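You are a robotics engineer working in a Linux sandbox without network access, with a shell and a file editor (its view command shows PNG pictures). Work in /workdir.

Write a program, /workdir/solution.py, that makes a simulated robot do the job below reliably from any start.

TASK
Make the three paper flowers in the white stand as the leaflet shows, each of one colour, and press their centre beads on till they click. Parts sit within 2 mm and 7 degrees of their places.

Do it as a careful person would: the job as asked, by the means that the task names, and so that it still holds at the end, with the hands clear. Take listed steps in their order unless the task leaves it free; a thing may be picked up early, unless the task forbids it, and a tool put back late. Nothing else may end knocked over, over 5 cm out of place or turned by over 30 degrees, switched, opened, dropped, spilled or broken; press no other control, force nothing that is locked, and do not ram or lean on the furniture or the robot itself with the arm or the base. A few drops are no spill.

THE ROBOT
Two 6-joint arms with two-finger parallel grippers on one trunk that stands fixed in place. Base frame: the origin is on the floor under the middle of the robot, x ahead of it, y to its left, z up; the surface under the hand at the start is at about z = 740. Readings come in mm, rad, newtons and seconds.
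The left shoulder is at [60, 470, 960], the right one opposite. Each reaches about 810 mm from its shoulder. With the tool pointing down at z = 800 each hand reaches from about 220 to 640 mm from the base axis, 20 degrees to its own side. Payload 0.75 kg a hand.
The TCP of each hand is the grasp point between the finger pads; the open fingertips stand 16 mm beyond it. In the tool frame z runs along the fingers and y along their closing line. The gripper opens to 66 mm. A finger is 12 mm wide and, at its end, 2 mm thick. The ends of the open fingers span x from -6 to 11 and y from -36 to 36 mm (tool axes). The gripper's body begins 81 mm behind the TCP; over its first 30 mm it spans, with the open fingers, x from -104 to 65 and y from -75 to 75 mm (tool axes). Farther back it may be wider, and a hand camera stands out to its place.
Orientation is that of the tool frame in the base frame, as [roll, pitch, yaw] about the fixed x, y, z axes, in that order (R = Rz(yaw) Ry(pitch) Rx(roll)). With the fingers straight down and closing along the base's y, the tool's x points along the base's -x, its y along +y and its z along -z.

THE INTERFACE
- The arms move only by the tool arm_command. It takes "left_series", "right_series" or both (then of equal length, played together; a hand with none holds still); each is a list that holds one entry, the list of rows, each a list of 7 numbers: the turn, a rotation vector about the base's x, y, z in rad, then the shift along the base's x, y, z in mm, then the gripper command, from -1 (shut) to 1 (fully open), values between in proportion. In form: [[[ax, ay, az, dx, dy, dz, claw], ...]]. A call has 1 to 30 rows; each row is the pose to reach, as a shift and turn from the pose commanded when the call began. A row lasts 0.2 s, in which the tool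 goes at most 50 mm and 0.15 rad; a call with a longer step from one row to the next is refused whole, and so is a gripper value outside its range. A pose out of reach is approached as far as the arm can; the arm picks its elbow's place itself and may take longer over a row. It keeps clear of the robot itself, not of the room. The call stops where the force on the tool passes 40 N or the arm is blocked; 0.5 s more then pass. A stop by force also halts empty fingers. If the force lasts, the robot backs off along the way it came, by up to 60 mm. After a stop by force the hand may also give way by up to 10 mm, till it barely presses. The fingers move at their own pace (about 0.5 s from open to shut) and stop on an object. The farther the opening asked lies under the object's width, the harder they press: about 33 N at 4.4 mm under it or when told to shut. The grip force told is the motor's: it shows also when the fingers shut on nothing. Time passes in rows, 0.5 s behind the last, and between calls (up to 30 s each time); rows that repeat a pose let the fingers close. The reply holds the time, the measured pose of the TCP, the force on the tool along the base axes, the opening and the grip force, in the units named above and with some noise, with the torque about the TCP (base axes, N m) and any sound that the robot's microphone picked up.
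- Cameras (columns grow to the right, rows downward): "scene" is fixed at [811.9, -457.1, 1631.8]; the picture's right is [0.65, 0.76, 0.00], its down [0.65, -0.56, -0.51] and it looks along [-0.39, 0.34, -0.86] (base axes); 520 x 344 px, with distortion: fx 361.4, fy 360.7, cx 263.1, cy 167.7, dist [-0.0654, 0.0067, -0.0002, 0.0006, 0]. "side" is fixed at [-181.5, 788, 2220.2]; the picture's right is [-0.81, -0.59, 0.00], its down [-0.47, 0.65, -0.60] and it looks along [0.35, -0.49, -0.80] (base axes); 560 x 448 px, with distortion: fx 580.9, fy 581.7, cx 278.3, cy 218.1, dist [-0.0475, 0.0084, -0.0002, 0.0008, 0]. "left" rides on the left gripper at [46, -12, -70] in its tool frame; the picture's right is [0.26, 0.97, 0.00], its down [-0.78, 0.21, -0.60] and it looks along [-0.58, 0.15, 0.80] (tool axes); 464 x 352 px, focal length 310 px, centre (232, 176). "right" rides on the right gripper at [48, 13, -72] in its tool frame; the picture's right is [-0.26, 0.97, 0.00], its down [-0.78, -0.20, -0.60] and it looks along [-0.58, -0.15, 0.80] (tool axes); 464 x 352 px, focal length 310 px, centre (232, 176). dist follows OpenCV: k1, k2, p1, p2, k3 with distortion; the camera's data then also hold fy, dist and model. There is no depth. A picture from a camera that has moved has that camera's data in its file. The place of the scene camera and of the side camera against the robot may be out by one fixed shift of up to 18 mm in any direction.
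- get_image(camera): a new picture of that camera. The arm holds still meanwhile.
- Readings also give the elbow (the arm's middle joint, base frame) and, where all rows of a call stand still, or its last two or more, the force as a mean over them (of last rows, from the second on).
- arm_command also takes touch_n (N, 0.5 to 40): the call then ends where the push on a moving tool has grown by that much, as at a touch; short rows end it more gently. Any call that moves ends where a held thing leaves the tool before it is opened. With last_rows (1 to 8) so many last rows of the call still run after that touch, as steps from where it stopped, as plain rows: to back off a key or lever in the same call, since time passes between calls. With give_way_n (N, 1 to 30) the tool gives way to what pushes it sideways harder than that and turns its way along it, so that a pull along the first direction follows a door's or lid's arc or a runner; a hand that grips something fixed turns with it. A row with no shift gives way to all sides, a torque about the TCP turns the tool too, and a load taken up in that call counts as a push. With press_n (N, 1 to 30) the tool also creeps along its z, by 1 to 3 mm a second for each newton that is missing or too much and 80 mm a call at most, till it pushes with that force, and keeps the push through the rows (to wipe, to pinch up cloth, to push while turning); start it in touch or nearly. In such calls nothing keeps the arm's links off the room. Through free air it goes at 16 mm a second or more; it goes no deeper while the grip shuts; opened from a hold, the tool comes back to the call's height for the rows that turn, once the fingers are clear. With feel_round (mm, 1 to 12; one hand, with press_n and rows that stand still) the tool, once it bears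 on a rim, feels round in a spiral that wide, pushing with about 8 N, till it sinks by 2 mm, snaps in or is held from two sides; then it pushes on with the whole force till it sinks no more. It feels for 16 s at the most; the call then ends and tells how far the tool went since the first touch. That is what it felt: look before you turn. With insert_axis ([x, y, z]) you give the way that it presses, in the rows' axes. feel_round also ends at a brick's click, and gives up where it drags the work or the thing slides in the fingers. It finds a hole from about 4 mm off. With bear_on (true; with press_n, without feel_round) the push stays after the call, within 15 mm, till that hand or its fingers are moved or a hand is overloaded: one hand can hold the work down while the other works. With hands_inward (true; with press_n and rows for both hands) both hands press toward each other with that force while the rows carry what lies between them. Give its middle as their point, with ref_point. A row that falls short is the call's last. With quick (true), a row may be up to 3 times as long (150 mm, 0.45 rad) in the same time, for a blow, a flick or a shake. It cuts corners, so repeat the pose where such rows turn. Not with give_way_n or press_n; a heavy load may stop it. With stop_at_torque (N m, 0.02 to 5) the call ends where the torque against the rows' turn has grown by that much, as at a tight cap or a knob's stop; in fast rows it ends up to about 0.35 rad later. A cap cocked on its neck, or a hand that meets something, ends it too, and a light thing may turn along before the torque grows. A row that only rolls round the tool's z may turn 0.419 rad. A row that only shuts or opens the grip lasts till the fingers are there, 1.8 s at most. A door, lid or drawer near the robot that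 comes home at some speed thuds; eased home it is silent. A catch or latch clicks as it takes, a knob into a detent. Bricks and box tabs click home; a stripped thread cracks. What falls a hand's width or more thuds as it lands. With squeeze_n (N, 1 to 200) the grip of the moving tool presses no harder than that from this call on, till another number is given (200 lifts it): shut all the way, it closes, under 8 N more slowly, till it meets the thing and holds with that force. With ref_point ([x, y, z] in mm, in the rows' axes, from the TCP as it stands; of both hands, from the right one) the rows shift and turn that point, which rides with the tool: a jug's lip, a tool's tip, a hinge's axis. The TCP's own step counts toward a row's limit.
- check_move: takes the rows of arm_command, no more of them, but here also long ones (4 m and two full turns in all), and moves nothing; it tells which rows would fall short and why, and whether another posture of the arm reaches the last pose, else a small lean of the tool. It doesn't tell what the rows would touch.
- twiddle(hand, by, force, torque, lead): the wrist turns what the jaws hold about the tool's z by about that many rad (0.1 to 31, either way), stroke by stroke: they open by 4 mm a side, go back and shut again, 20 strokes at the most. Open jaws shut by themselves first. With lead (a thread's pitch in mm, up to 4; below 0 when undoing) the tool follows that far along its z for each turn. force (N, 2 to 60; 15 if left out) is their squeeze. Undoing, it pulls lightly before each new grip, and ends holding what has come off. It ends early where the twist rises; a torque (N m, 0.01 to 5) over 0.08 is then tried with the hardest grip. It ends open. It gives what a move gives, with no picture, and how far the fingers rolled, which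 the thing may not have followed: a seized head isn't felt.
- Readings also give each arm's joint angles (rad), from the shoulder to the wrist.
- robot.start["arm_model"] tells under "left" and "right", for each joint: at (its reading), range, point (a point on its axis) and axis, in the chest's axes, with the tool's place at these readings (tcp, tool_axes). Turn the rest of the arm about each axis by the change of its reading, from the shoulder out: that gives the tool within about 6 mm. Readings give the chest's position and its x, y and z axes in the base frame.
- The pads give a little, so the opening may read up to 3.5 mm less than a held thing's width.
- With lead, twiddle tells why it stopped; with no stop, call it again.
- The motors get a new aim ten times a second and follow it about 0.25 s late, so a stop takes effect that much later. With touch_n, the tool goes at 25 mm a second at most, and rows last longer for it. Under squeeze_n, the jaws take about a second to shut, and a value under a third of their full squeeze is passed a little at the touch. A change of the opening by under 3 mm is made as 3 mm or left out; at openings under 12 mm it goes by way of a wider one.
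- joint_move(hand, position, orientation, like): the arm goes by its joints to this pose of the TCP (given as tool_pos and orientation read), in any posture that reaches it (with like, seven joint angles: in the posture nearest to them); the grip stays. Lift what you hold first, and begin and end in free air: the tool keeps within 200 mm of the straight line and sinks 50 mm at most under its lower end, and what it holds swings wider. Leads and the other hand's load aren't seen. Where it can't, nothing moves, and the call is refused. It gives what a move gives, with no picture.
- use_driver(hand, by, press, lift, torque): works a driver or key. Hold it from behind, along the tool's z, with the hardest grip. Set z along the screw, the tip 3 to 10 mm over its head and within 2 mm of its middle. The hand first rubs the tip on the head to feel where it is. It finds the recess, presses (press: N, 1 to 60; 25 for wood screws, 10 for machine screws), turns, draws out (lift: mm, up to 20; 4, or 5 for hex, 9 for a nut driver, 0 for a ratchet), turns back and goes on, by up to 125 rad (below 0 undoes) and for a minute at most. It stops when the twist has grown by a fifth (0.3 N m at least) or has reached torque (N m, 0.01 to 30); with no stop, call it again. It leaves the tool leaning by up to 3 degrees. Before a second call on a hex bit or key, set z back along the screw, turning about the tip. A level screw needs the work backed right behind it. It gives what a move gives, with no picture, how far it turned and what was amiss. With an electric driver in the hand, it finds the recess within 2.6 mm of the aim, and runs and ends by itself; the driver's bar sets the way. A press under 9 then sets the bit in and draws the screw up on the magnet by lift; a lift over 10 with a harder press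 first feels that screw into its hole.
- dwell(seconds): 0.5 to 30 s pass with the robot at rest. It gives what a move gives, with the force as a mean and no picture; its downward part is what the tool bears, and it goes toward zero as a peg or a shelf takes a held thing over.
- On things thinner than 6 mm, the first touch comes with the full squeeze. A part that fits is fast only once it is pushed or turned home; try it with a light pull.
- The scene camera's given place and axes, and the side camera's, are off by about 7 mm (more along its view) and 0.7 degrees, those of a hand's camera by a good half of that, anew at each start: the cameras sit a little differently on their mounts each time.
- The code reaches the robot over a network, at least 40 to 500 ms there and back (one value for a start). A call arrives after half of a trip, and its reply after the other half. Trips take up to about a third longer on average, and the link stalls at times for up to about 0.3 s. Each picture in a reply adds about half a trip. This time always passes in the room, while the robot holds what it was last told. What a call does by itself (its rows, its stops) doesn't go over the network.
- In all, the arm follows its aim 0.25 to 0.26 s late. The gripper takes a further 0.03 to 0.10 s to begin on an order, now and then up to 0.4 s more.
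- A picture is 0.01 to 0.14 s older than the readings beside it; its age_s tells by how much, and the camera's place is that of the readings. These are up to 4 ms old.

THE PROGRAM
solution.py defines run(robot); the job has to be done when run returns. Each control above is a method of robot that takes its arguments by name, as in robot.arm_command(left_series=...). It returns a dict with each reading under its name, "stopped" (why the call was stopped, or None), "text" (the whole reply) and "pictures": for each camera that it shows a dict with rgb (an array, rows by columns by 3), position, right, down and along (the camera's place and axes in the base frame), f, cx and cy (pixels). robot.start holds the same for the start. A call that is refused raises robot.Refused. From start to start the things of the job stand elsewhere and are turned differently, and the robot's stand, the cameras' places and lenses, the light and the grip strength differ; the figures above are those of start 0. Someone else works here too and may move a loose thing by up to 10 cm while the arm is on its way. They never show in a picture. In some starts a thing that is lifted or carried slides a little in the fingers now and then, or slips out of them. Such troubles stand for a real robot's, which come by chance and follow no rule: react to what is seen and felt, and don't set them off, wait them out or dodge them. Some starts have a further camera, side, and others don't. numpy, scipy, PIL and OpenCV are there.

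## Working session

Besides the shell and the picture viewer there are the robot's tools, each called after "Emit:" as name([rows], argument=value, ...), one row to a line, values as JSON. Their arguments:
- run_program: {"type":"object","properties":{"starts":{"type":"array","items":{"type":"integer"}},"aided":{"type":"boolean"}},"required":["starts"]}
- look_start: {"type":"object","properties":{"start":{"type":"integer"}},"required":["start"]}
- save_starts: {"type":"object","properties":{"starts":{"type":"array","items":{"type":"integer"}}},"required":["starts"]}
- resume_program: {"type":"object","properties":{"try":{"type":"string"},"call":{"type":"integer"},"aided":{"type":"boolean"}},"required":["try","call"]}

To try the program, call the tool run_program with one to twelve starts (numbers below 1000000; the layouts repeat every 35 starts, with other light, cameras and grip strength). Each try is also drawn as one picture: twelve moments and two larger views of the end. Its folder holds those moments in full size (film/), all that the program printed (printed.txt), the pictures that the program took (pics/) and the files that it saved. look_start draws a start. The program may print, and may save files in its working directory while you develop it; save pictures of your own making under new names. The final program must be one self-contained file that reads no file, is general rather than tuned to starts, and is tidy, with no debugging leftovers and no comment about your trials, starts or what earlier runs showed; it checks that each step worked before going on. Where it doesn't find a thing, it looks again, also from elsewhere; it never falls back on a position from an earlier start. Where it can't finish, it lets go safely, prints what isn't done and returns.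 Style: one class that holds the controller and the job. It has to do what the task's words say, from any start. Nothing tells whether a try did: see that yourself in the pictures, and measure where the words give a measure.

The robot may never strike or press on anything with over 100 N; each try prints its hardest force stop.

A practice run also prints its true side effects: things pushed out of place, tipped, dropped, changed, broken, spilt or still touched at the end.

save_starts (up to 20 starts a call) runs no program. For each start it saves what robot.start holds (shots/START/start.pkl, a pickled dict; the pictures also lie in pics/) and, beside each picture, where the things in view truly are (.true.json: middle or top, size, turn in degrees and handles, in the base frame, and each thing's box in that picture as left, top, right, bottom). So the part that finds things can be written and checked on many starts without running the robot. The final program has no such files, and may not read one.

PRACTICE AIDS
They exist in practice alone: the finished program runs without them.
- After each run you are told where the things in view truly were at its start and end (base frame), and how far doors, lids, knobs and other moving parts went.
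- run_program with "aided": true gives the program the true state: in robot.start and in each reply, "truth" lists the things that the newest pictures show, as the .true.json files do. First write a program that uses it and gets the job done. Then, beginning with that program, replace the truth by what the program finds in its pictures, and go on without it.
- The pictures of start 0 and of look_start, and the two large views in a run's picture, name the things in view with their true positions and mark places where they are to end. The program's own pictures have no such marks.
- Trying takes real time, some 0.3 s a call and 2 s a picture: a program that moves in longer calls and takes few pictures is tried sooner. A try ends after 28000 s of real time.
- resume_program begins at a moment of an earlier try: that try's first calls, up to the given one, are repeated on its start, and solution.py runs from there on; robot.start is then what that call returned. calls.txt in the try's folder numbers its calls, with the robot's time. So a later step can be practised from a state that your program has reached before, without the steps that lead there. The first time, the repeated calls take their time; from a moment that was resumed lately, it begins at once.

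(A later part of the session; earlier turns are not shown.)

```bash
cd /workdir && cat src/j_job.py src/z_run.py
```

```text
    # ------------------------------------------------------------ the steps

    def lay_card(self, side, _):
        """Drops the card into the stand's recess, which two of its holes tell the place of."""
        hover = shifted(self.tool_for(side, "card", None), self.stand.pose[:3, 3] + 18 * UP)
        holes = {}
        for x in (-PITCH, PITCH, 0.0):
            hole = self.sight(side, hover, find_hole, apply(self.stand.pose, [x, 0, -RECESS]), 8) if len(holes) < 2 else None
            if hole is not None:
                holes[x] = hole
        if len(holes) < 2:
            raise RuntimeError("there is no view past the card")
        low, high = sorted(holes)
        along = holes[high] - holes[low]
        if abs(length(along) - (high - low)) > 2.5:
            self.stand.sure = False
            raise RuntimeError("the stand's holes don't agree")
        middle = (holes[low] + holes[high] - (low + high) * unit(along)) / 2
        self.move_stand(frame(middle + RECESS * UP, rotation(2, heading(along))))
        self.travel(side, shifted(self.tool_for(side, "card", None), self.stand.pose[:3, 3] + 18 * UP))
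        self.fit_load(self.look(side))
        tool = shifted(self.tool_for(side, "card", None), self.release_pose("card", None)[:3, 3])
        self.lower(side, tool, (5, 0), -1)
        self.let_go(side, self.seat("card", None))
        self.rise(side, 20)

    def settle_card(self, *_):
        """Looks at the card in the stand, and draws each of its ends into the recess if it lies on the rim."""
        ends = box_corners((-87, 87), [0], [RECESS])
        for left in range(5, -1, -1):
            for shot in self.views_of(apply(self.stand.pose, box_corners(np.linspace(-105, 105, 9), (-34, 34), [0])), 230):
                rim = find_rim(shot, self.stand.pose)
                if rim is not None:
                    break
            else:
                self.stand.sure = False
                raise RuntimeError("the stand isn't where it was")
            seat = shifted(rim, -RECESS * UP)
            card, miss = fit(SHAPES["card"], ["green"], seat, [shot], (5, 0.01, 1e-4, 0.05), (4, 2, 0, 0))
            self.move_stand(frame(on_level(shot, project(shot, rim[:3, 3]), STAND_Z), rim[:3, :3]))
            offsets = apply(invert(seat) @ card, ends) - ends
            print('card seat', offsets.round(1).tolist(), round(float(miss), 3), 'rim z', rim[2, 3].round(1))  # DEBUG
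            if miss > FAIR_MISS["card"] or length(offsets).max() > 14:
                return False
            if np.abs(offsets).max() < (0.85 if left > 3 else 1.1) or not left:
                return length(offsets).max() < 2
            worst = np.argmax(length(offsets))
            shift = -self.stand.pose[:3, :3] @ offsets[worst]
            self.nudge(apply(self.seat("card", None), ends[worst] + offsets[worst] + UP), shift + 0.4 * unit(shift))

    def plant(self, side, flower):
        """Stands a stem in its hole, while the other hand watches its foot."""
        hole, tool = self.line_up(side, flower, find_card_hole, apply(self.stand.pose, [flower.x, 0, -RECESS]), 5, 16)
        self.travel(side, shifted(tool, 16 * UP))
        foot, tried, watched = self.arms[side].held.pose[:3, 3], [], False
        for guess in (0, 3, -3, 6, -6):
            for _ in range(2):
                posted = watched or (len(tried) < 4 and self.post_watcher(side, hole, tried))
                self.fit_load(self.look(side))
                watched = posted and self.watch_stem(side, hole)
                if watched or not posted:
                    break
            if watched:
                self.lower(side, self.upright_at(side, hole), [10], RECESS)
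                self.watch_stem(side, hole)
            tool = self.upright_at(side, hole + (0 if watched else guess) * unit(np.cross(tool[:3, 1], UP)))
            left = self.lower(side, tool, (5.5, 1, -4.5), RECESS)
            self.look(OTHER[side]) if watched else None  # DEBUG
            if self.went_in(side, left)[0] and self.went_in(side, self.lower(side, tool, (-9, -ENTRY), RECESS))[0]:
                self.let_go(side, self.seat("stem", flower))
                self.rise(side, 65)
                return
            print('peck missed')  # DEBUG
            self.glide(side, shifted(tool, 16 * UP), foot, 5.0, force=np.zeros(3))
        raise RuntimeError("the stem missed its hole")

    def check_stem(self, side, part, flower):
        """Whether a stem's pin is seen over its hole."""
        flower.lean = np.zeros(3)
        nominal = self.pin_top(flower)
        for shot in chain([self.look(side)], self.views_of(nominal, 130)):
            top = find_pin(shot, nominal, 9)
            if top is not None:
                flower.lean = top - nominal
                print('planted', flower.lean.round(1))  # DEBUG
                return True
        return False

    def over_pin(self, side, flower):
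        """Leads the held part onto the tip of a flower's pin; returns the tool's pose with the part's foot at the tip."""
        held, nominal = self.arms[side].held, self.pin_top(flower) - flower.lean
        height = max(self.pin_top(each)[2] for each in self.flowers) - nominal[2] + 10
        top, tool = self.line_up(side, flower, find_pin, self.pin_top(flower), 8, height)
        self.travel(side, shifted(tool, 13 * UP))
        self.lower(side, tool, (7, 4), 0)
        if held.part.kind != "bead":
            shot = self.look(side)
            seen = find_pin_under(shot, shot.tool @ held.pose, SHAPES[held.part.kind].hub, top)
            top, tool = seen, shifted(tool, seen - top)
        flower.lean = top - nominal
        if not self.went_in(side, self.lower(side, tool, (2, 0, -2, -4.5), 0))[0]:
            raise RuntimeError(f"the {NAMES[held.part.kind]} missed the pin")
        return tool

    def pin_shows(self, side, flower):
        """Whether the pin's top is seen in or over the held part's hub."""
        shot = self.look(side)
        pose = shot.tool @ self.arms[side].held.pose
        return find_pin(shot, apply(pose, apply(invert(pose), self.pin_top(flower)) * UP), 4) is not None

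    def upright_shift(self, flower):
        """The shift that brings a leaning pin back near its place."""
        return -flower.lean * max(1 - 1.5 / max(length(flower.lean), 1e-6), 0)

    def thread(self, side, flower):
        """Threads a collar or a cup onto a flower's pin."""
        kind = self.arms[side].held.part.kind
        tool, shift = self.over_pin(side, flower), self.upright_shift(flower)
        depth = self.pin_top(flower)[2] - self.release_pose(kind, flower)[2, 3]
        flower.lean = flower.lean + shift
        self.lower(side, shifted(tool, shift), np.linspace(-4.5, -depth, int(depth / 7) + 2)[1:], 0)
        if not self.pin_shows(side, flower):
            raise RuntimeError(f"the {NAMES[kind]} isn't on the pin")
        self.let_go(side, shifted(self.seat(kind, flower), 0.9 * flower.lean))
        self.rise(side, depth + 20)

    def check_petals(self, side, part, flower):
        shot = self.look(side)
        top = find_pin(shot, self.pin_top(flower), 9)
        if top is not None:
            flower.lean = top - self.pin_top(flower) + flower.lean
        seat = shifted(self.seat(part.kind, flower), 0.9 * flower.lean)
        pose, plainness = find_spin(shot, part.kind, seat)
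        print('petals', part.kind, flower.colour, 'spin %.1f' % np.degrees(turn_between(seat, pose)[2]), 'plain %.2f' % plainness, (pose - seat)[:2, 3].round(1), flower.lean.round(1))  # DEBUG
        return True

    def press(self, side, start, spot, force):
        """Bears straight down on a spot with the held part, by commanding what the soft joints give under that force.

        Start is the command that goes with no force; it is returned corrected for how far the part has strayed.
        """
        arm, foot = self.arms[side], self.arms[side].held.pose[:3, 3]
        start = shifted(start, 0.9 * (spot - apply(self.tool_pose(side), foot)) * [1, 1, 0])
        self.send(side, [forward(side, inverse(side, start) + give_under(side, arm.joints, foot, -force * UP))] * 2)
        print('press', force, arm.held.clicked, (apply(self.tool_pose(side), foot) - spot).round(1), self.reply[side + '_ft_force'], arm.opening)  # DEBUG
        return start

    def cap(self, side, flower):
        """Puts a bead on a flower's pin and presses it till it clicks."""
        arm = self.arms[side]
        tool, shift = self.over_pin(side, flower), self.upright_shift(flower)
        flower.lean = flower.lean + shift
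        seat = shifted(self.seat("bead", flower), flower.lean)
        self.lower(side, shifted(tool, shift), [seat[2, 3] - self.pin_top(flower)[2]], 0)
        self.shut(side, 200)
        held, start, force = arm.held, arm.aim, 0
        try:
            while not held.clicked and force < 30:
                force += 2
                start = self.press(side, start, seat[:3, 3], force)
            for force in np.linspace(force, 0, force // 4 + 2)[1:]:
                start = self.press(side, start, seat[:3, 3], force)
            self.look(side)  # DEBUG
        finally:
            flower.clicked = held.clicked
            self.let_go(side, seat)
        self.rise(side, 35)

    def check_bead(self, side, part, flower):
        self.look(side)  # DEBUG
        print('bead clicked', flower.clicked)  # DEBUG
        return True

    def confirm(self, flower):
        """Makes sure that the part last let go is in its place."""
        side, part = self.laid
        check = {"card": self.settle_card, "stem": self.check_stem, "bead": self.check_bead}.get(part.kind, self.check_petals)
        part.placed = part.sure = check(side, part, flower)
        self.laid = None
        if not part.placed:
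            part.last, part.pose = part.pose[:3, 3] * [1, 1, 0] + STAND_Z * UP, None
            raise RuntimeError(f"the {NAMES[part.kind]} isn't in its place")
        if flower:
            flower.parts[part.kind] = part

    def advance(self, kind, flower):
        """Does the next thing toward putting one part in its place; returns True when it is there."""
        if not self.stand.sure:
            self.locate_stand()
        side = next((side for side, arm in self.arms.items() if arm.held), None)
        parts = [part for part in self.parts if part.kind == kind and not part.placed
                 and (kind not in CUPS or part.colour == flower.colour)]
        if kind == "stem" and side is None and self.stem_in(flower):
            self.laid = min(SIDES, key=lambda side: self.arms[side].parked), self.stem_in(flower)
        if self.laid:
            self.confirm(flower)
            return True
        if side is None:
            known = [part for part in parts if part.pose is not None]
            part = self.choose(known, flower) if known else parts[0]
            if part.sure:
                self.pick(part, self.plan(part, flower))
            else:
                self.locate(part)
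            return False
        held = self.arms[side].held
        held.tries += 1
        if held.detours or held.tries > TRIES_PER_GRASP or not any(part is held.part for part in parts):
            self.put_down(side, flower)
            return False
        try:
            {"card": self.lay_card, "stem": self.plant, "bead": self.cap}.get(kind, self.thread)(side, flower)
        finally:
            if not self.arms[side].held:
                self.laid, held.part.placed = (side, held.part), True
        return False

    def persist(self, action, *arguments, mishaps):
        """Repeats an action till it reports success, getting over so many mishaps."""
        for _ in range(4 * mishaps + 8):
            try:
                if self.troubled:
                    self.back_off()
                    self.troubled = False
                if action(*arguments):
                    return True
            except (RuntimeError, self.robot.Refused) as trouble:
                print(f"Trouble: {trouble}.")
                self.troubled, mishaps = True, mishaps - 1
                if mishaps < 0:
                    break
        return False

    def withdraw(self):
        """Puts down what a hand still holds and takes both hands away."""
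        for side, arm in self.arms.items():
            if arm.held:
                self.put_down(side, self.flowers[-1])
            if not arm.parked:
                self.park(side)
        return True

    def work(self):
        """Follows the leaflet. A flower that can't be finished is left as it is."""
        steps = [("card", None)] + [(kind, flower) for kind in STACK for flower in self.flowers]
        ready, undone = self.stand.sure or self.persist(self.survey, mishaps=2), []
        steps = [(k, f) for k, f in steps if not (k in f.parts if f else self.parts[0].placed and self.parts[0].sure)]  # DEBUG
        for kind, flower in steps:
            if not ready or any(other is None or other is flower for _, other in undone):
                undone.append((kind, flower))
            elif not self.persist(self.advance, kind, flower, mishaps=8):
                undone.append((kind, flower))
                self.laid = None
        self.persist(self.withdraw, mishaps=3)
        for kind, flower in undone:
            print(f"Not done: the {NAMES[kind]}" + (f" of the {flower.colour} flower." if flower else "."))
        if not undone:
            print("The three flowers are made.")


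def run(robot):
    Florist(robot).work()
```

```bash
cd /workdir && cat src/f_move.py src/i_skills.py
```

```text
    # ------------------------------------------------------------ moving

    def take_readings(self, reply):
        self.reply = reply
        for side, arm in self.arms.items():
            arm.joints, arm.opening = read_joints(reply, side), reply[side + "_grip_width"]

    def send(self, side, aims, **options):
        """Plays commanded poses, one a row."""
        arm = self.arms[side]
        arm.parked, aims = False, in_rows(arm.aim, aims)
        for first in range(0, len(aims), 21):
            batch = aims[first:first + 21]
            rows = [[*map(float, turn_between(arm.aim, aim)), *map(float, aim[:3, 3] - arm.aim[:3, 3]), arm.grip]
                    for aim in batch]
            self.take_readings(self.robot.arm_command(**{side + "_series": [rows]}, **options))
            arm.aim = batch[-1]
            if arm.held and "snap" in self.reply["text"]:
                arm.held.clicked = True
            if self.reply["stopped"] or "out of reach" in self.reply["text"]:
                self.guess_aim(side)
                raise RuntimeError(f"the {side} arm stopped ({self.reply['stopped'] or 'out of reach'})")

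    def guess_aim(self, side):
        """Reckons from the readings what the arm has been told, where that is no longer known."""
        arm = self.arms[side]
        arm.aim, arm.synced = forward(side, arm.joints - self.band(side, arm.joints).mean(0)), False

    def jump(self, side, aim):
        """Goes through free air to a commanded pose, which makes the arm's aim known exactly."""
        self.take_readings(self.robot.joint_move(
            hand=side, position=aim[:3, 3].tolist(), like=joint_readings(side, inverse(side, aim)),
            orientation=Rotation.from_matrix(aim[:3, :3]).as_euler("xyz").tolist()))
        self.arms[side].aim, self.arms[side].synced = aim, True

    def set_opening(self, side, opening):
        """Sets the opening that the next rows ask for."""
        self.arms[side].grip = float(np.clip(2 * opening / OPEN - 1, -1, 1))

    def band(self, side, joints):
        """The least and the most by which each joint at rest leads its command."""
        arm, (sag, friction) = self.arms[side], joint_loads(side, joints)
        return sag + arm.bias + np.outer([-1, 1], friction * arm.roughness)

    def follow(self, side, path):
        """Moves along a finely sampled path of joint readings, with the commands leading by the friction."""
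        arm = self.arms[side]
        bands = np.linspace(self.band(side, path[0]), self.band(side, path[-1]), len(path) - 1)
        lead, commands = path[0] - inverse(side, arm.aim), []
        for before, joints, band in zip(path, path[1:], bands):
            lead = np.clip(lead - 4 * (joints - before), *band)
            commands.append(joints - lead)
        aims, rows = forward(side, np.array(commands)), [arm.aim]
        for k, aim in enumerate(aims[1:]):
            left = length(aims[-1, :3, 3] - aim[:3, 3])
            if (length(aim[:3, 3] - rows[-1][:3, 3]) > min(46, 10 + 0.8 * left)
                    or length(turn_between(rows[-1], aim)) > 0.145):
                rows.append(aims[k])
        self.send(side, rows[1:] + [aims[-1]] * 2)

    def path_through(self, side, poses):
        """Joint readings from the present ones through true poses, finely sampled."""
        knots = [self.arms[side].joints, *(self.joints_for(side, pose) for pose in poses)]
        pieces = [np.linspace(a, b, int(np.abs((b - a) * [1, 1, 1, .5, .5, .4]).sum() / 0.006) + 2)[1:]
                  for a, b in zip(knots, knots[1:])]
        return np.concatenate([knots[:1], *pieces])

    def travel(self, side, pose, alone=True):
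        """Takes the tool to a pose by the lowest way that has room, arriving from above."""
        arm, other = self.arms[side], OTHER[side]
        if alone and not self.arms[other].parked:
            self.park(other)
        if not arm.synced:
            self.jump(side, arm.aim)
        start, best = self.tool_pose(side), None
        obstacles = np.r_[self.obstacles(), arm_balls(other, self.arms[other].joints)]
        opening = max(arm.opening, (arm.grip + 1) * OPEN / 2)
        enough = min(22, self.room(side, np.array([start, pose]), opening, obstacles).min() - 2)
        for height in (0, 830, 880, 930, 980, 1030):
            rise = np.arange(start[2, 3] + 25, height + 25, 25) - start[2, 3]
            fall = np.arange(pose[2, 3] + 12, max(height + 25, pose[2, 3] + 13), 25)[::-1] - pose[2, 3]
            knots = [shifted(start, up * UP) for up in rise] + [shifted(pose, up * UP) for up in fall]
            path = self.path_through(side, [within_reach(side, knot) for knot in knots] + [pose])
            poses = self.tool_pose(side, path[::5])
            away = np.minimum(*(length((poses - end)[:, :3].reshape(-1, 12) * np.tile([80, 80, 80, 1], 3))
                                for end in (start, pose)))
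            spare = (self.room(side, poses, opening, obstacles) - np.minimum(enough + 0.15 * away, 25)).min()
            if best is None or spare > best[0]:
                best = spare, path
            if spare >= 0:
                break
        print('travel', side, height, round(float(best[0]), 1), len(best[1])) if height or best[0] < 0 else None  # DEBUG
        self.follow(side, best[1])
        lead = arm.joints - inverse(side, arm.aim)
        if np.abs(lead - np.clip(lead, *self.band(side, arm.joints)))[:3].max() > 0.016:
            print('implausible lead', side, (1000 * lead).round(), (1000 * self.band(side, arm.joints)).round())  # DEBUG
            self.guess_aim(side)
            self.jump(side, arm.aim)

    def park(self, side):
        """Takes a hand out of the other's way."""
        arm = self.arms[side]
        rest = frame([290, 450 * MIRROR[side], 1080], leaning(np.pi, 0))
        if self.overview:
            self.travel(side, rest @ frame(axes=rotation(2, np.clip(arm.joints[5], -2.4, 2.4))), alone=False)
        else:
            self.jump(side, rest)
        arm.parked = True

    def best_aim(self, side, joints, aim, goal, point, seconds, force):
        """The next command that most surely brings a point of the tool to its place in the goal pose.

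        Small turns only unsettle the wrist, so the command keeps its orientation if that is nearly right.
        """
        wanted = self.joints_for(side, goal)
        band, step = self.band(side, wanted) - give_under(side, wanted, point, force), wanted - joints
        fresh = forward(side, wanted - band.mean(0) + np.clip(step / 0.004, -1, 1) * (band[1] - band[0]) / 2)
        if length(turn_between(aim, fresh)) < (0.02 if length(step) > 0.04 else 0.05):
            fresh = frame(fresh[:3, 3], aim[:3, :3])
        weights = np.array([1, 1, 0.3])
        levers = weights @ jacobian(side, wanted)[:3] ** 2
        draws = np.random.default_rng(0).normal(size=(600, 3))
        draws[0] = 0
        for spread in (3.0, 1.0, 0.3):
            tries = shifted(fresh, draws * spread * [1, 1, 1.5])
            rests, variances = after_friction(joints, inverse(side, tries), band, seconds)
            misses = apply(self.tool_pose(side, rests), point) - apply(goal, point)
            best = np.argmin(misses ** 2 @ weights + variances @ levers)
            fresh = tries[best]
        return fresh, rests[best]

    def glide(self, side, goal, point=FINGERTIPS, pace=8.0, rest=1, force=None):
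        """Moves straight to a near pose, so many mm a row, and rests there for some rows.

        In free air it learns from the outcome. In touch it is given the force that the point is to exert.
        """
        arm = self.arms[side]
        start, before = self.tool_pose(side), arm.joints
        swing = turn_between(start, goal)
        way = apply(goal, point) - apply(start, point)
        count = int(max(length(way) / pace, length(swing) / 0.08)) + 1
        joints, aims = before, [arm.aim]
        arm.bias *= 0.9 if force is None else 1.0
        for k in range(1, count + 1):
            axes = turn(swing * k / count) @ start[:3, :3]
            pose = frame(apply(start, point) + way * k / count - axes @ point, axes)
            aim, joints = self.best_aim(side, joints, aims[-1], pose, point, 1.0 + 0.2 * rest if k == count else 0.2,
                                        np.zeros(3) if force is None else force)
            aims.append(aim)
        self.send(side, aims[1:] + aims[-1:] * rest)
        if force is not None:
            return
        surprise, step = np.clip(arm.joints - joints, -0.008, 0.008), arm.joints - before
        arm.bias += 0.26 * surprise
        dragged = -np.sign(step) * (np.abs(step) > 0.003) * surprise / joint_loads(side, joints)[1]
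        arm.roughness = np.clip(arm.roughness + 0.04 * dragged, 0.7, 1.4)

    def steer(self, side, goal, point=FINGERTIPS, within=(1.0, 1.0), tries=4, pace=8.0):
        """Glides, and corrects, till the tool's point is within so many mm of its place, sideways and in height.

        Returns the miss that is left.
        """
        for k in range(tries + 1):
            miss = apply(self.tool_pose(side), point) - apply(goal, point)
            if k == tries or (length(miss[:2]) < within[0] and abs(miss[2]) < within[1]):
                return miss
            self.glide(side, goal, point, pace, rest=14 if length(miss) < 2 else 1)

    def rise(self, side, height, pace=7.0):
        self.glide(side, within_reach(side, shifted(self.tool_pose(side), height * UP), 602), pace=pace)

    def resting_parts(self, but=None):
        """The parts, save one, that have a known place and aren't in a hand."""
        skipped = [but, *(arm.held.part for arm in self.arms.values() if arm.held)]
        return [part for part in self.parts if part.pose is not None and not any(part is other for other in skipped)]

    def obstacles(self, but=None):
        """All that is known to stand on the table, as balls: x, y, z, radius."""
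        things = [thing for thing in [self.stand, *self.resting_parts(but)] if thing.pose is not None]
        return np.concatenate([self.fixtures, *(as_balls(thing.kind, thing.pose) for thing in things)])

    def room(self, side, poses, opening, obstacles, load=True):
        """For each pose, the least gap from the hand and its load to the obstacles, the boards and the robot's body."""
        held = self.arms[side].held if load else None
        corners = apply(poses, hand_corners(opening))
        gaps = [(corners[..., 2] - (BOARD_Z if load else np.minimum(self.floor_under(corners, 40), BOARD_Z))).min(-1)]
        gaps.append(body_gap(side, forward(side, self.joints_for(side, poses)), opening))
        if load:
            gaps.append(apply(poses, FINGERTIPS)[:, 2] - BOARD_Z - 4)
        wrists = apply(poses, [0, 0, -90])
        pairs = np.nonzero(length(obstacles[:, :3] - wrists[:, None]) < 200 + obstacles[:, 3])
        local = np.einsum("nij,ni->nj", poses[pairs[0], :3, :3], obstacles[pairs[1], :3] - poses[pairs[0], :3, 3])
        near = hand_gap(local, opening)
        if held:
            shape = SHAPES[held.part.kind]
            inside = apply(invert(held.pose), local)
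            beyond = np.maximum(np.abs(inside - shape.centre) - np.ptp(shape.points, axis=0) / 2, 0)
            near = np.minimum(near, length(beyond))
            gaps.append(apply(poses @ held.pose, shape.balls[:, :3])[..., 2].min(-1) - BOARD_Z - 4)
        gaps = np.min(gaps, 0)
        np.minimum.at(gaps, pairs[0], near - obstacles[pairs[1], 3])
        return gaps

    def look(self, side):
        """A picture from the hand's camera, with the camera's true place."""
        arm, picture = self.arms[side], self.robot.get_image(camera=side)["pictures"][side]
        shot = Record(side=side, image=(picture["rgb"] / arm.white).astype(np.float32), joints=arm.joints,
                      opening=arm.opening, focal=picture["f"], centre=np.array([picture["cx"], picture["cy"]]) - 0.5,
                      tool=self.tool_pose(side), masks={})
        shot.pose = shot.tool @ arm.model.mount
        shot.clear = self.past_fingers(shot)
        arm.shot = shot
        return shot

    def look_round(self, side, offset):
        """Takes one hand's pictures of the whole table, from its usual places shifted by an offset."""
        shots = []
        self.set_opening(side, OPEN)
        for *place, azimuth, tilt in OVERVIEW[side]:
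            azimuth = np.radians(azimuth) + heading(place - SHOULDER[side])
            self.travel(side, within_reach(side, frame(place + offset, leaning(azimuth, np.radians(tilt)))))
            shots.append(self.look(side))
        return shots

    def new_offset(self):
        """A shift that makes each round of pictures differ from those before it."""
        self.rounds += 1
        return apply(frame(axes=rotation(2, 2.4 * self.rounds)), [22.0, 0.0, 0.0]) * (self.rounds > 1)

    # ------------------------------------------------------------ handling

    def shut(self, side, squeeze):
        self.set_opening(side, 0)
        self.send(side, [self.arms[side].aim] * 2, squeeze_n=squeeze)

    def grips(self, side):
        """Whether the shut fingers stand as far apart as their part is wide."""
        arm = self.arms[side]
        width = GRASPS[arm.held.part.kind].width
        return max(0.8 * width - 4, 2) < arm.opening < width + 3

    def let_go(self, side, pose):
        """Opens the fingers a little and notes the pose that the part should drop into."""
        arm = self.arms[side]
        part, arm.held = arm.held.part, None
        part.pose = pose
        self.set_opening(side, min(GRASPS[part.kind].width + (6 if part.kind in ("bead", "card") else 12), OPEN))
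        self.send(side, [arm.aim] * 3)

    def free_view(self, side, opening):
        """The pixels of a hand's picture that the fingers leave free at an opening."""
        return self.past_fingers(Record(**{**vars(self.arms[side].shot), "opening": opening}))

    def seen_from(self, side, poses, points):
        """Where points would lie in the hand's picture at other poses of the tool."""
        shot = self.arms[side].shot
        return project(shot, apply(shot.tool @ invert(poses), points))

    def check_place(self, part, shot):
        """Corrects a loose part's pose from a close picture, and makes sure that it lies about as expected."""
        shape, before = SHAPES[part.kind], part.pose
        top = find_pin(shot, apply(before, STEM * UP), 6) if part.kind == "stem" and before[2, 2] > 0.5 else None
        if top is not None:
            part.sure, pose = True, frame(top - STEM * UP)
        else:
            view = self.alone(stalk_view(shot, before) if part.kind == "stem" else shot, part)
            pose, miss = refit(part.kind, part.colour, before, [view], 4)
            part.sure, pose = miss < FAIR_MISS[part.kind], self.settled(part.kind, pose)
            print('check', part.kind, _p(before), '->', _p(pose), round(float(miss), 3))  # DEBUG
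        if part.sure:
            part.pose = pose
< truncated lines 273-279 >
...@ plan.grasp
        body = apply(part.pose, SHAPES[part.kind].hull)
        above = shifted(tool, max(45, body[:, 2].max() + 18 - apply(tool, FINGERTIPS)[2]) * UP)
        opening = OPEN if self.room(side, above[None], OPEN, self.obstacles())[0] > 12 else table.gape
        in_view = (part.kind in ("card", "stem")
                   or sample(self.free_view(side, opening), self.seen_from(side, above, body)).mean() > 0.6)
        if not in_view:
            self.check_place(part, next(self.views_of(body, 140, 1), arm.shot))
        self.set_opening(side, opening)
        self.travel(side, above)
        if in_view:
            self.check_place(part, self.look(side))
        tool = part.pose @ plan.grasp
        self.set_opening(side, table.gape)
        self.steer(side, shifted(tool, 14 * UP), within=(1.5, 2.0), tries=2, pace=12.0)
        miss = self.steer(side, tool, tries=3, pace=6.0)
        part.sure = False
        if length(miss) > 3:
            raise RuntimeError(f"the fingers don't get round the {NAMES[part.kind]}")
        self.shut(side, table.squeeze)
        off = invert(self.tool_pose(side)) @ tool
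        centred = frame(apply(off, FINGERTIPS) * [1, 0, 1], turn(turn_between(frame(), off) * [0, 1, 0])) @ frame(-FINGERTIPS)
        arm.held = Record(part=part, pose=centred @ invert(plan.grasp), detours=plan.detours, tries=0, clicked=False)
        print('shut', part.kind, side, arm.opening, 'miss', miss.round(1), _p(tool))  # DEBUG
        if not self.grips(side):
            self.let_go(side, part.pose)
            raise RuntimeError(f"the fingers missed the {NAMES[part.kind]}")
        self.rise(side, 45 if part.kind == "stem" else 35, pace=6.0)
        self.fit_load(self.look(side))

    def past_load(self, shot):
        """The picture without what the hand holds."""
        held = self.arms[shot.side].held
        if not held:
            return shot
        shape = SHAPES[held.part.kind]
        return without(shot, apply(shot.tool @ held.pose, shape.hull + 1.5 * np.sign(shape.hull - shape.centre)))

    def fit_load(self, shot):
        """Finds how the part lies in the hand; returns whether the picture showed that well."""
        held = self.arms[shot.side].held
        part, pose = held.part, shot.tool @ held.pose
        if not self.grips(shot.side):
            raise RuntimeError(f"the {NAMES[part.kind]} has slipped from the fingers")
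        if part.kind == "stem":
            seen = find_held_stem(shot, pose) if held.pose[0, 2] > 0.3 else None
            print('load stem', None if seen is None else ((seen - pose)[:3, 3].round(1), np.degrees(turn_between(pose, seen)).round(1)), shot.opening)  # DEBUG
            held.pose = held.pose if seen is None else invert(shot.tool) @ seen
            return seen is not None
        view = self.alone(shot, part)
        if shown(view, SHAPES[part.kind], pose) < 0.15:
            print('load hidden')  # DEBUG
            return False
        pose, miss = refit(part.kind, part.colour, pose, [view])
        print('load', part.kind, 'moved', (pose - shot.tool @ held.pose)[:3, 3].round(1), 'turn', np.degrees(turn_between(shot.tool @ held.pose, pose)).round(1), 'miss %.3f shown %.2f' % (miss, shown(view, SHAPES[part.kind], pose)), shot.opening)  # DEBUG
        if miss < FAIR_MISS[part.kind] + 0.1:
            held.pose = invert(shot.tool) @ pose
        return miss < FAIR_MISS[part.kind]

    def peek(self, side, pose, points, other=None):
        """A picture of some points past the hand's load, from near a pose, with little behind the load that looks like it.

        Given another picture, it is taken from a different direction than that one.
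        """
        arm = self.arms[side]
        beside = self.past_load(arm.shot).clear
        shifts = np.concatenate([ring(radius, lift, count=16) for radius in range(0, 121, 8) for lift in (0, 15, 35)])
        free = grow(np.pad(beside, 1), -9)[1:-1, 1:-1]
        shifts = shifts[sample(free, self.seen_from(side, shifted(pose, shifts), points)).all(-1)]
        poses, eye = shifted(pose, shifts), arm.model.mount[:3, 3]
        ways = unit(points.mean(0) - apply(poses, eye))
        costs = length(shifts) / 50 + 3 * length(ways[:, :2]) + 0.3 * strain(self.joints_for(side, poses), 0.1)
        for part in self.lookalikes(arm.held.part):
            pixels = self.seen_from(side, poses, as_balls(part.kind, part.pose)[:, :3])
            costs += np.minimum(0.15 * sample(grow(arm.shot.clear & ~beside, 6), pixels).sum(-1), 1.5)
        if other:
            costs -= 9 * np.minimum(length(ways - unit(points.mean(0) - other.pose[:3, 3])), 0.45)
        obstacles = self.obstacles()
        for k in np.argsort(costs)[:np.isfinite(costs).sum()]:
            if self.room(side, poses[k:k + 1], arm.opening, obstacles)[0] > 6:
                self.travel(side, poses[k])
                return self.look(side)
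        return None

    def sight(self, side, pose, finder, guess, reach):
        """Finds a hole or a pin past the hand's load, and checks the load too; None if there is no view of it."""
        shot = None
        for _ in range(3):
            shot = self.peek(side, pose, guess + ring(reach, 0), shot)
            if shot is None:
                return None
            self.fit_load(shot)
            spot = finder(self.past_load(shot), guess, reach)
            if spot is not None:
                print('sight', (spot - guess).round(1))  # DEBUG
                return spot
        self.stand.sure = False
        raise RuntimeError("the stand isn't where it was")

    def tool_for(self, side, kind, flower):
        """The tool's pose in the frame of the held part's place, chosen anew if the part has turned in the fingers."""
        held = self.arms[side].held
        goal = self.release_pose(kind, flower)
        tools, costs = self.give_costs(side, held.part, goal, invert(held.pose)[None], slack=0.06)
        costs = costs[0] + 0.1 * length(self.joints_for(side, tools[0]) - self.arms[side].joints)
        if costs.min() == np.inf:
            held.tries = TRIES_PER_GRASP
            raise RuntimeError(f"the {NAMES[kind]} sits badly in the fingers")
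        return shifted(tools[0, np.argmin(costs)], -goal[:3, 3])

    def line_up(self, side, flower, finder, guess, reach, height):
        """Finds a hole or pin from a height over it; returns it and the tool's pose with the held part's foot there."""
        kind = self.arms[side].held.part.kind
        for _ in range(2):
            planned = self.tool_for(side, kind, flower)
            guess = self.sight(side, shifted(planned, guess + height * UP), finder, guess, reach)
            if guess is None:
                raise RuntimeError(f"there is no view past the {NAMES[kind]}")
            tool = self.tool_for(side, kind, flower)
            if length(turn_between(planned, tool)) < 0.12:
                break
        return guess, shifted(tool, guess)

    def upright_at(self, side, spot):
        """The tool's pose, turned as little as can be, with the held part upright and its foot at a spot."""
        grasp = self.arms[side].held.pose
        axes = (self.tool_pose(side) @ grasp)[:3, :3]
        return frame(spot, turn(np.cross(axes[:, 2], UP)) @ axes) @ invert(grasp)

    def post_watcher(self, side, hole, tried):
        """Brings the other hand, if it can, to where it sees the held stem over a hole from a side not yet tried."""
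        watcher, arm, tool = OTHER[side], self.arms[side], self.tool_pose(side)
        busy = arm_balls(side, arm.joints)
        obstacles = np.r_[self.obstacles(), busy, busy + [0, 0, 60, 0]]
        poses, costs = map(np.concatenate, zip(*(
            self.viewpoints(watcher, hole + np.outer([0, 25, 50], UP), distance, SIDEWAYS, obstacles) for distance in (200, 260, 320))))
        ways = (hole - apply(poses, self.arms[watcher].model.mount[:3, 3])) * [1, 1, 0]
        costs += length(ways) / 100 + 8 * (unit(ways) @ unit(np.cross(tool[:3, 1], UP))) ** 2
        for part in self.lookalikes(arm.held.part):
            if part.kind == "stem" and length((part.pose[:3, 3] - hole)[:2]) < 2.5 * PITCH:
                costs += 2 * (np.abs(np.cross(unit(ways), part.pose[:3, 3] - hole)[:, 2]) < 20)
        for way in tried:
            costs += 4 * (unit(ways) @ way > 0.97)
        if not len(costs):
            return False
        tried.append(unit(ways)[np.argmin(costs)])
        print('watcher', _p(poses[np.argmin(costs)]), costs.min().round(1), ways[np.argmin(costs)].round())  # DEBUG
        self.set_opening(watcher, OPEN)
        self.travel(watcher, poses[np.argmin(costs)], alone=False)
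        return True

    def watch_stem(self, side, hole):
        """Corrects the held stem's swing, which its own hand can't see; returns whether the other hand's picture showed it."""
        held, tool, shot = self.arms[side].held, self.tool_pose(side), self.look(OTHER[side])
        pose = tool @ held.pose
        seen = find_card_hole(without(shot, apply(pose, rings((4.5, 0), (4.5, 60)))), hole, 7)
        if seen is None:
            return False
        shot.pose = shifted(shot.pose, hole - seen)
        way = unit(np.cross(tool[:3, 1], UP))
        swing = find_swing(shot, pose, way)
        print('watch', (seen - hole).round(1), way.round(2), (pose[:3, 3] - hole).round(1))  # DEBUG
        if swing is not None:
            held.pose = invert(tool) @ frame(pose[:3, 3] + swing * way, turn(np.cross(way, UP) * swing / SHOULDER_Z) @ pose[:3, :3])
        return swing is not None

    def lower(self, side, tool, heights, contact):
        """Brings the held part down in exact steps toward a pose of the tool; under a height it may be touching.

        It gives up where the part is held up. Returns by how much the tool is still too high.
        """
        foot = self.arms[side].held.pose[:3, 3]
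        for height in heights:
            if height > contact:
                self.steer(side, shifted(tool, height * UP), foot, (0.55, 1.3))
            else:
                self.glide(side, shifted(tool, height * UP), foot, force=np.zeros(3))
            place = apply(self.tool_pose(side), foot) - apply(tool, foot)
            print('  lowered', round(height, 1), (place - height * UP).round(1))  # DEBUG
            if height <= contact and place[2] > height + 3.5:
                break
        return place[2] - heights[-1]

    def went_in(self, side, left):
        """Whether the held part came down freely, without being pushed up or over in the fingers; and the picture."""
        held, shot = self.arms[side].held, self.look(side)
        before = held.pose
        if not self.fit_load(shot):
            held.pose = before
        change = shot.tool @ held.pose @ invert(before) @ invert(shot.tool)
        middle = apply(shot.tool @ before, SHAPES[held.part.kind].centre)
        return left + (apply(change, middle) - middle)[2] < 3 and change[2, 2] > 0.985, shot

    def nudge(self, spot, shift):
        """Bears lightly on a spot of a flat thing with shut fingertips, and draws it along by a small shift."""
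        corner, obstacles = np.array([-1.4, 0, 16]), self.obstacles()
        tilts = np.radians(np.repeat([20, 30, 40, 50], 24))
        poses = frame(spot, leaning(np.tile(np.arange(24) * np.pi / 12, 4), tilts)) @ frame(-corner)
        costs = np.array([self.pose_costs(side, shifted(poses, 6 * UP), 0, obstacles, 20) + tilts + 1.5 * arm.parked
                          + 0.1 * length(self.joints_for(side, poses) - arm.joints) for side, arm in self.arms.items()])
        if costs.min() == np.inf:
            raise RuntimeError("the fingertips don't reach the spot")
        hand, best = np.unravel_index(np.argmin(costs), costs.shape)
        side, pose = SIDES[hand], poses[best]
        self.set_opening(side, 0)
        self.travel(side, shifted(pose, 14 * UP))
        self.steer(side, shifted(pose, 4 * UP), corner, (2.0, 1.5), 2)
        self.glide(side, pose, corner, 3.0, force=-NUDGE * UP)
        start = self.tool_pose(side)
        for drag in (0.4, 0.7, 1.0):
            self.glide(side, shifted(start, shift), corner, 1.5, force=NUDGE * (drag * unit(shift) - UP))
            gone = apply(self.tool_pose(side), corner) - apply(start, corner)
            print('nudge', side, shift.round(1), drag, gone.round(1), (apply(start, corner) - spot).round(1))  # DEBUG
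            if gone @ unit(shift) > length(shift) - 0.7:
                break
        self.glide(side, self.tool_pose(side), corner, force=-0.5 * NUDGE * UP)
        self.glide(side, shifted(self.tool_pose(side), 10 * UP), corner, 4.0, force=np.zeros(3))

    def put_down(self, side, flower):
        """Sets the held part down on the bare table, at the rest from which it gets on best."""
        held = self.arms[side].held
        part, best = held.part, Record(cost=np.inf)
        for detours in ([held.detours] if held.detours else []) + [None]:
            detours = detours or self.detours(part, flower, part.kind in ROUND)
            for rest, onward in zip(detours.rests, np.minimum(detours.onward, 50)):
                tools, costs = self.give_costs(side, part, shifted(rest, DROP * UP), invert(held.pose)[None],
                                               leans_at(part.kind, rest), 0.02, 8)
                if costs.min() + onward < best.cost:
                    best = Record(cost=costs.min() + onward, rest=rest, tool=tools[0, np.argmin(costs)])
            if best.cost < np.inf:
                break
        else:
            raise RuntimeError(f"there is no room to put the {NAMES[part.kind]} down")
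        print('put down', _p(best.rest), _p(best.tool), round(best.cost, 1))  # DEBUG
        for each in self.flowers:
            if np.allclose(best.rest, self.seat("stem", each)):
                self.plant(side, each)
                part.sure = True
                return
        self.travel(side, shifted(best.tool, 16 * UP))
        self.steer(side, shifted(best.tool, 5 * UP), within=(3.0, 1.5), tries=2)
        self.steer(side, best.tool, within=(3.0, 1.0), tries=2, pace=3.0)
        self.let_go(side, best.rest)
        part.sure = part.kind not in ROUND
        self.rise(side, 35)

    def back_off(self):
        """After a mishap: lifts the working hand clear, and finds out whether it still holds its part."""
        for side, arm in self.arms.items():
            if arm.parked or not self.overview:
                continue
            if self.tool_pose(side)[2, 3] < 940:
                self.rise(side, 35)
            if arm.held:
                self.shut(side, GRASPS[arm.held.part.kind].squeeze)
            if arm.held and not self.grips(side):
                part, place = arm.held.part, apply(self.tool_pose(side) @ arm.held.pose, SHAPES[arm.held.part.kind].centre)
                print(f"A {NAMES[part.kind]} has left the hand.")
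                self.let_go(side, None)
                part.sure, part.last = False, np.r_[place[:2], self.floor_under(place) + 8]
```

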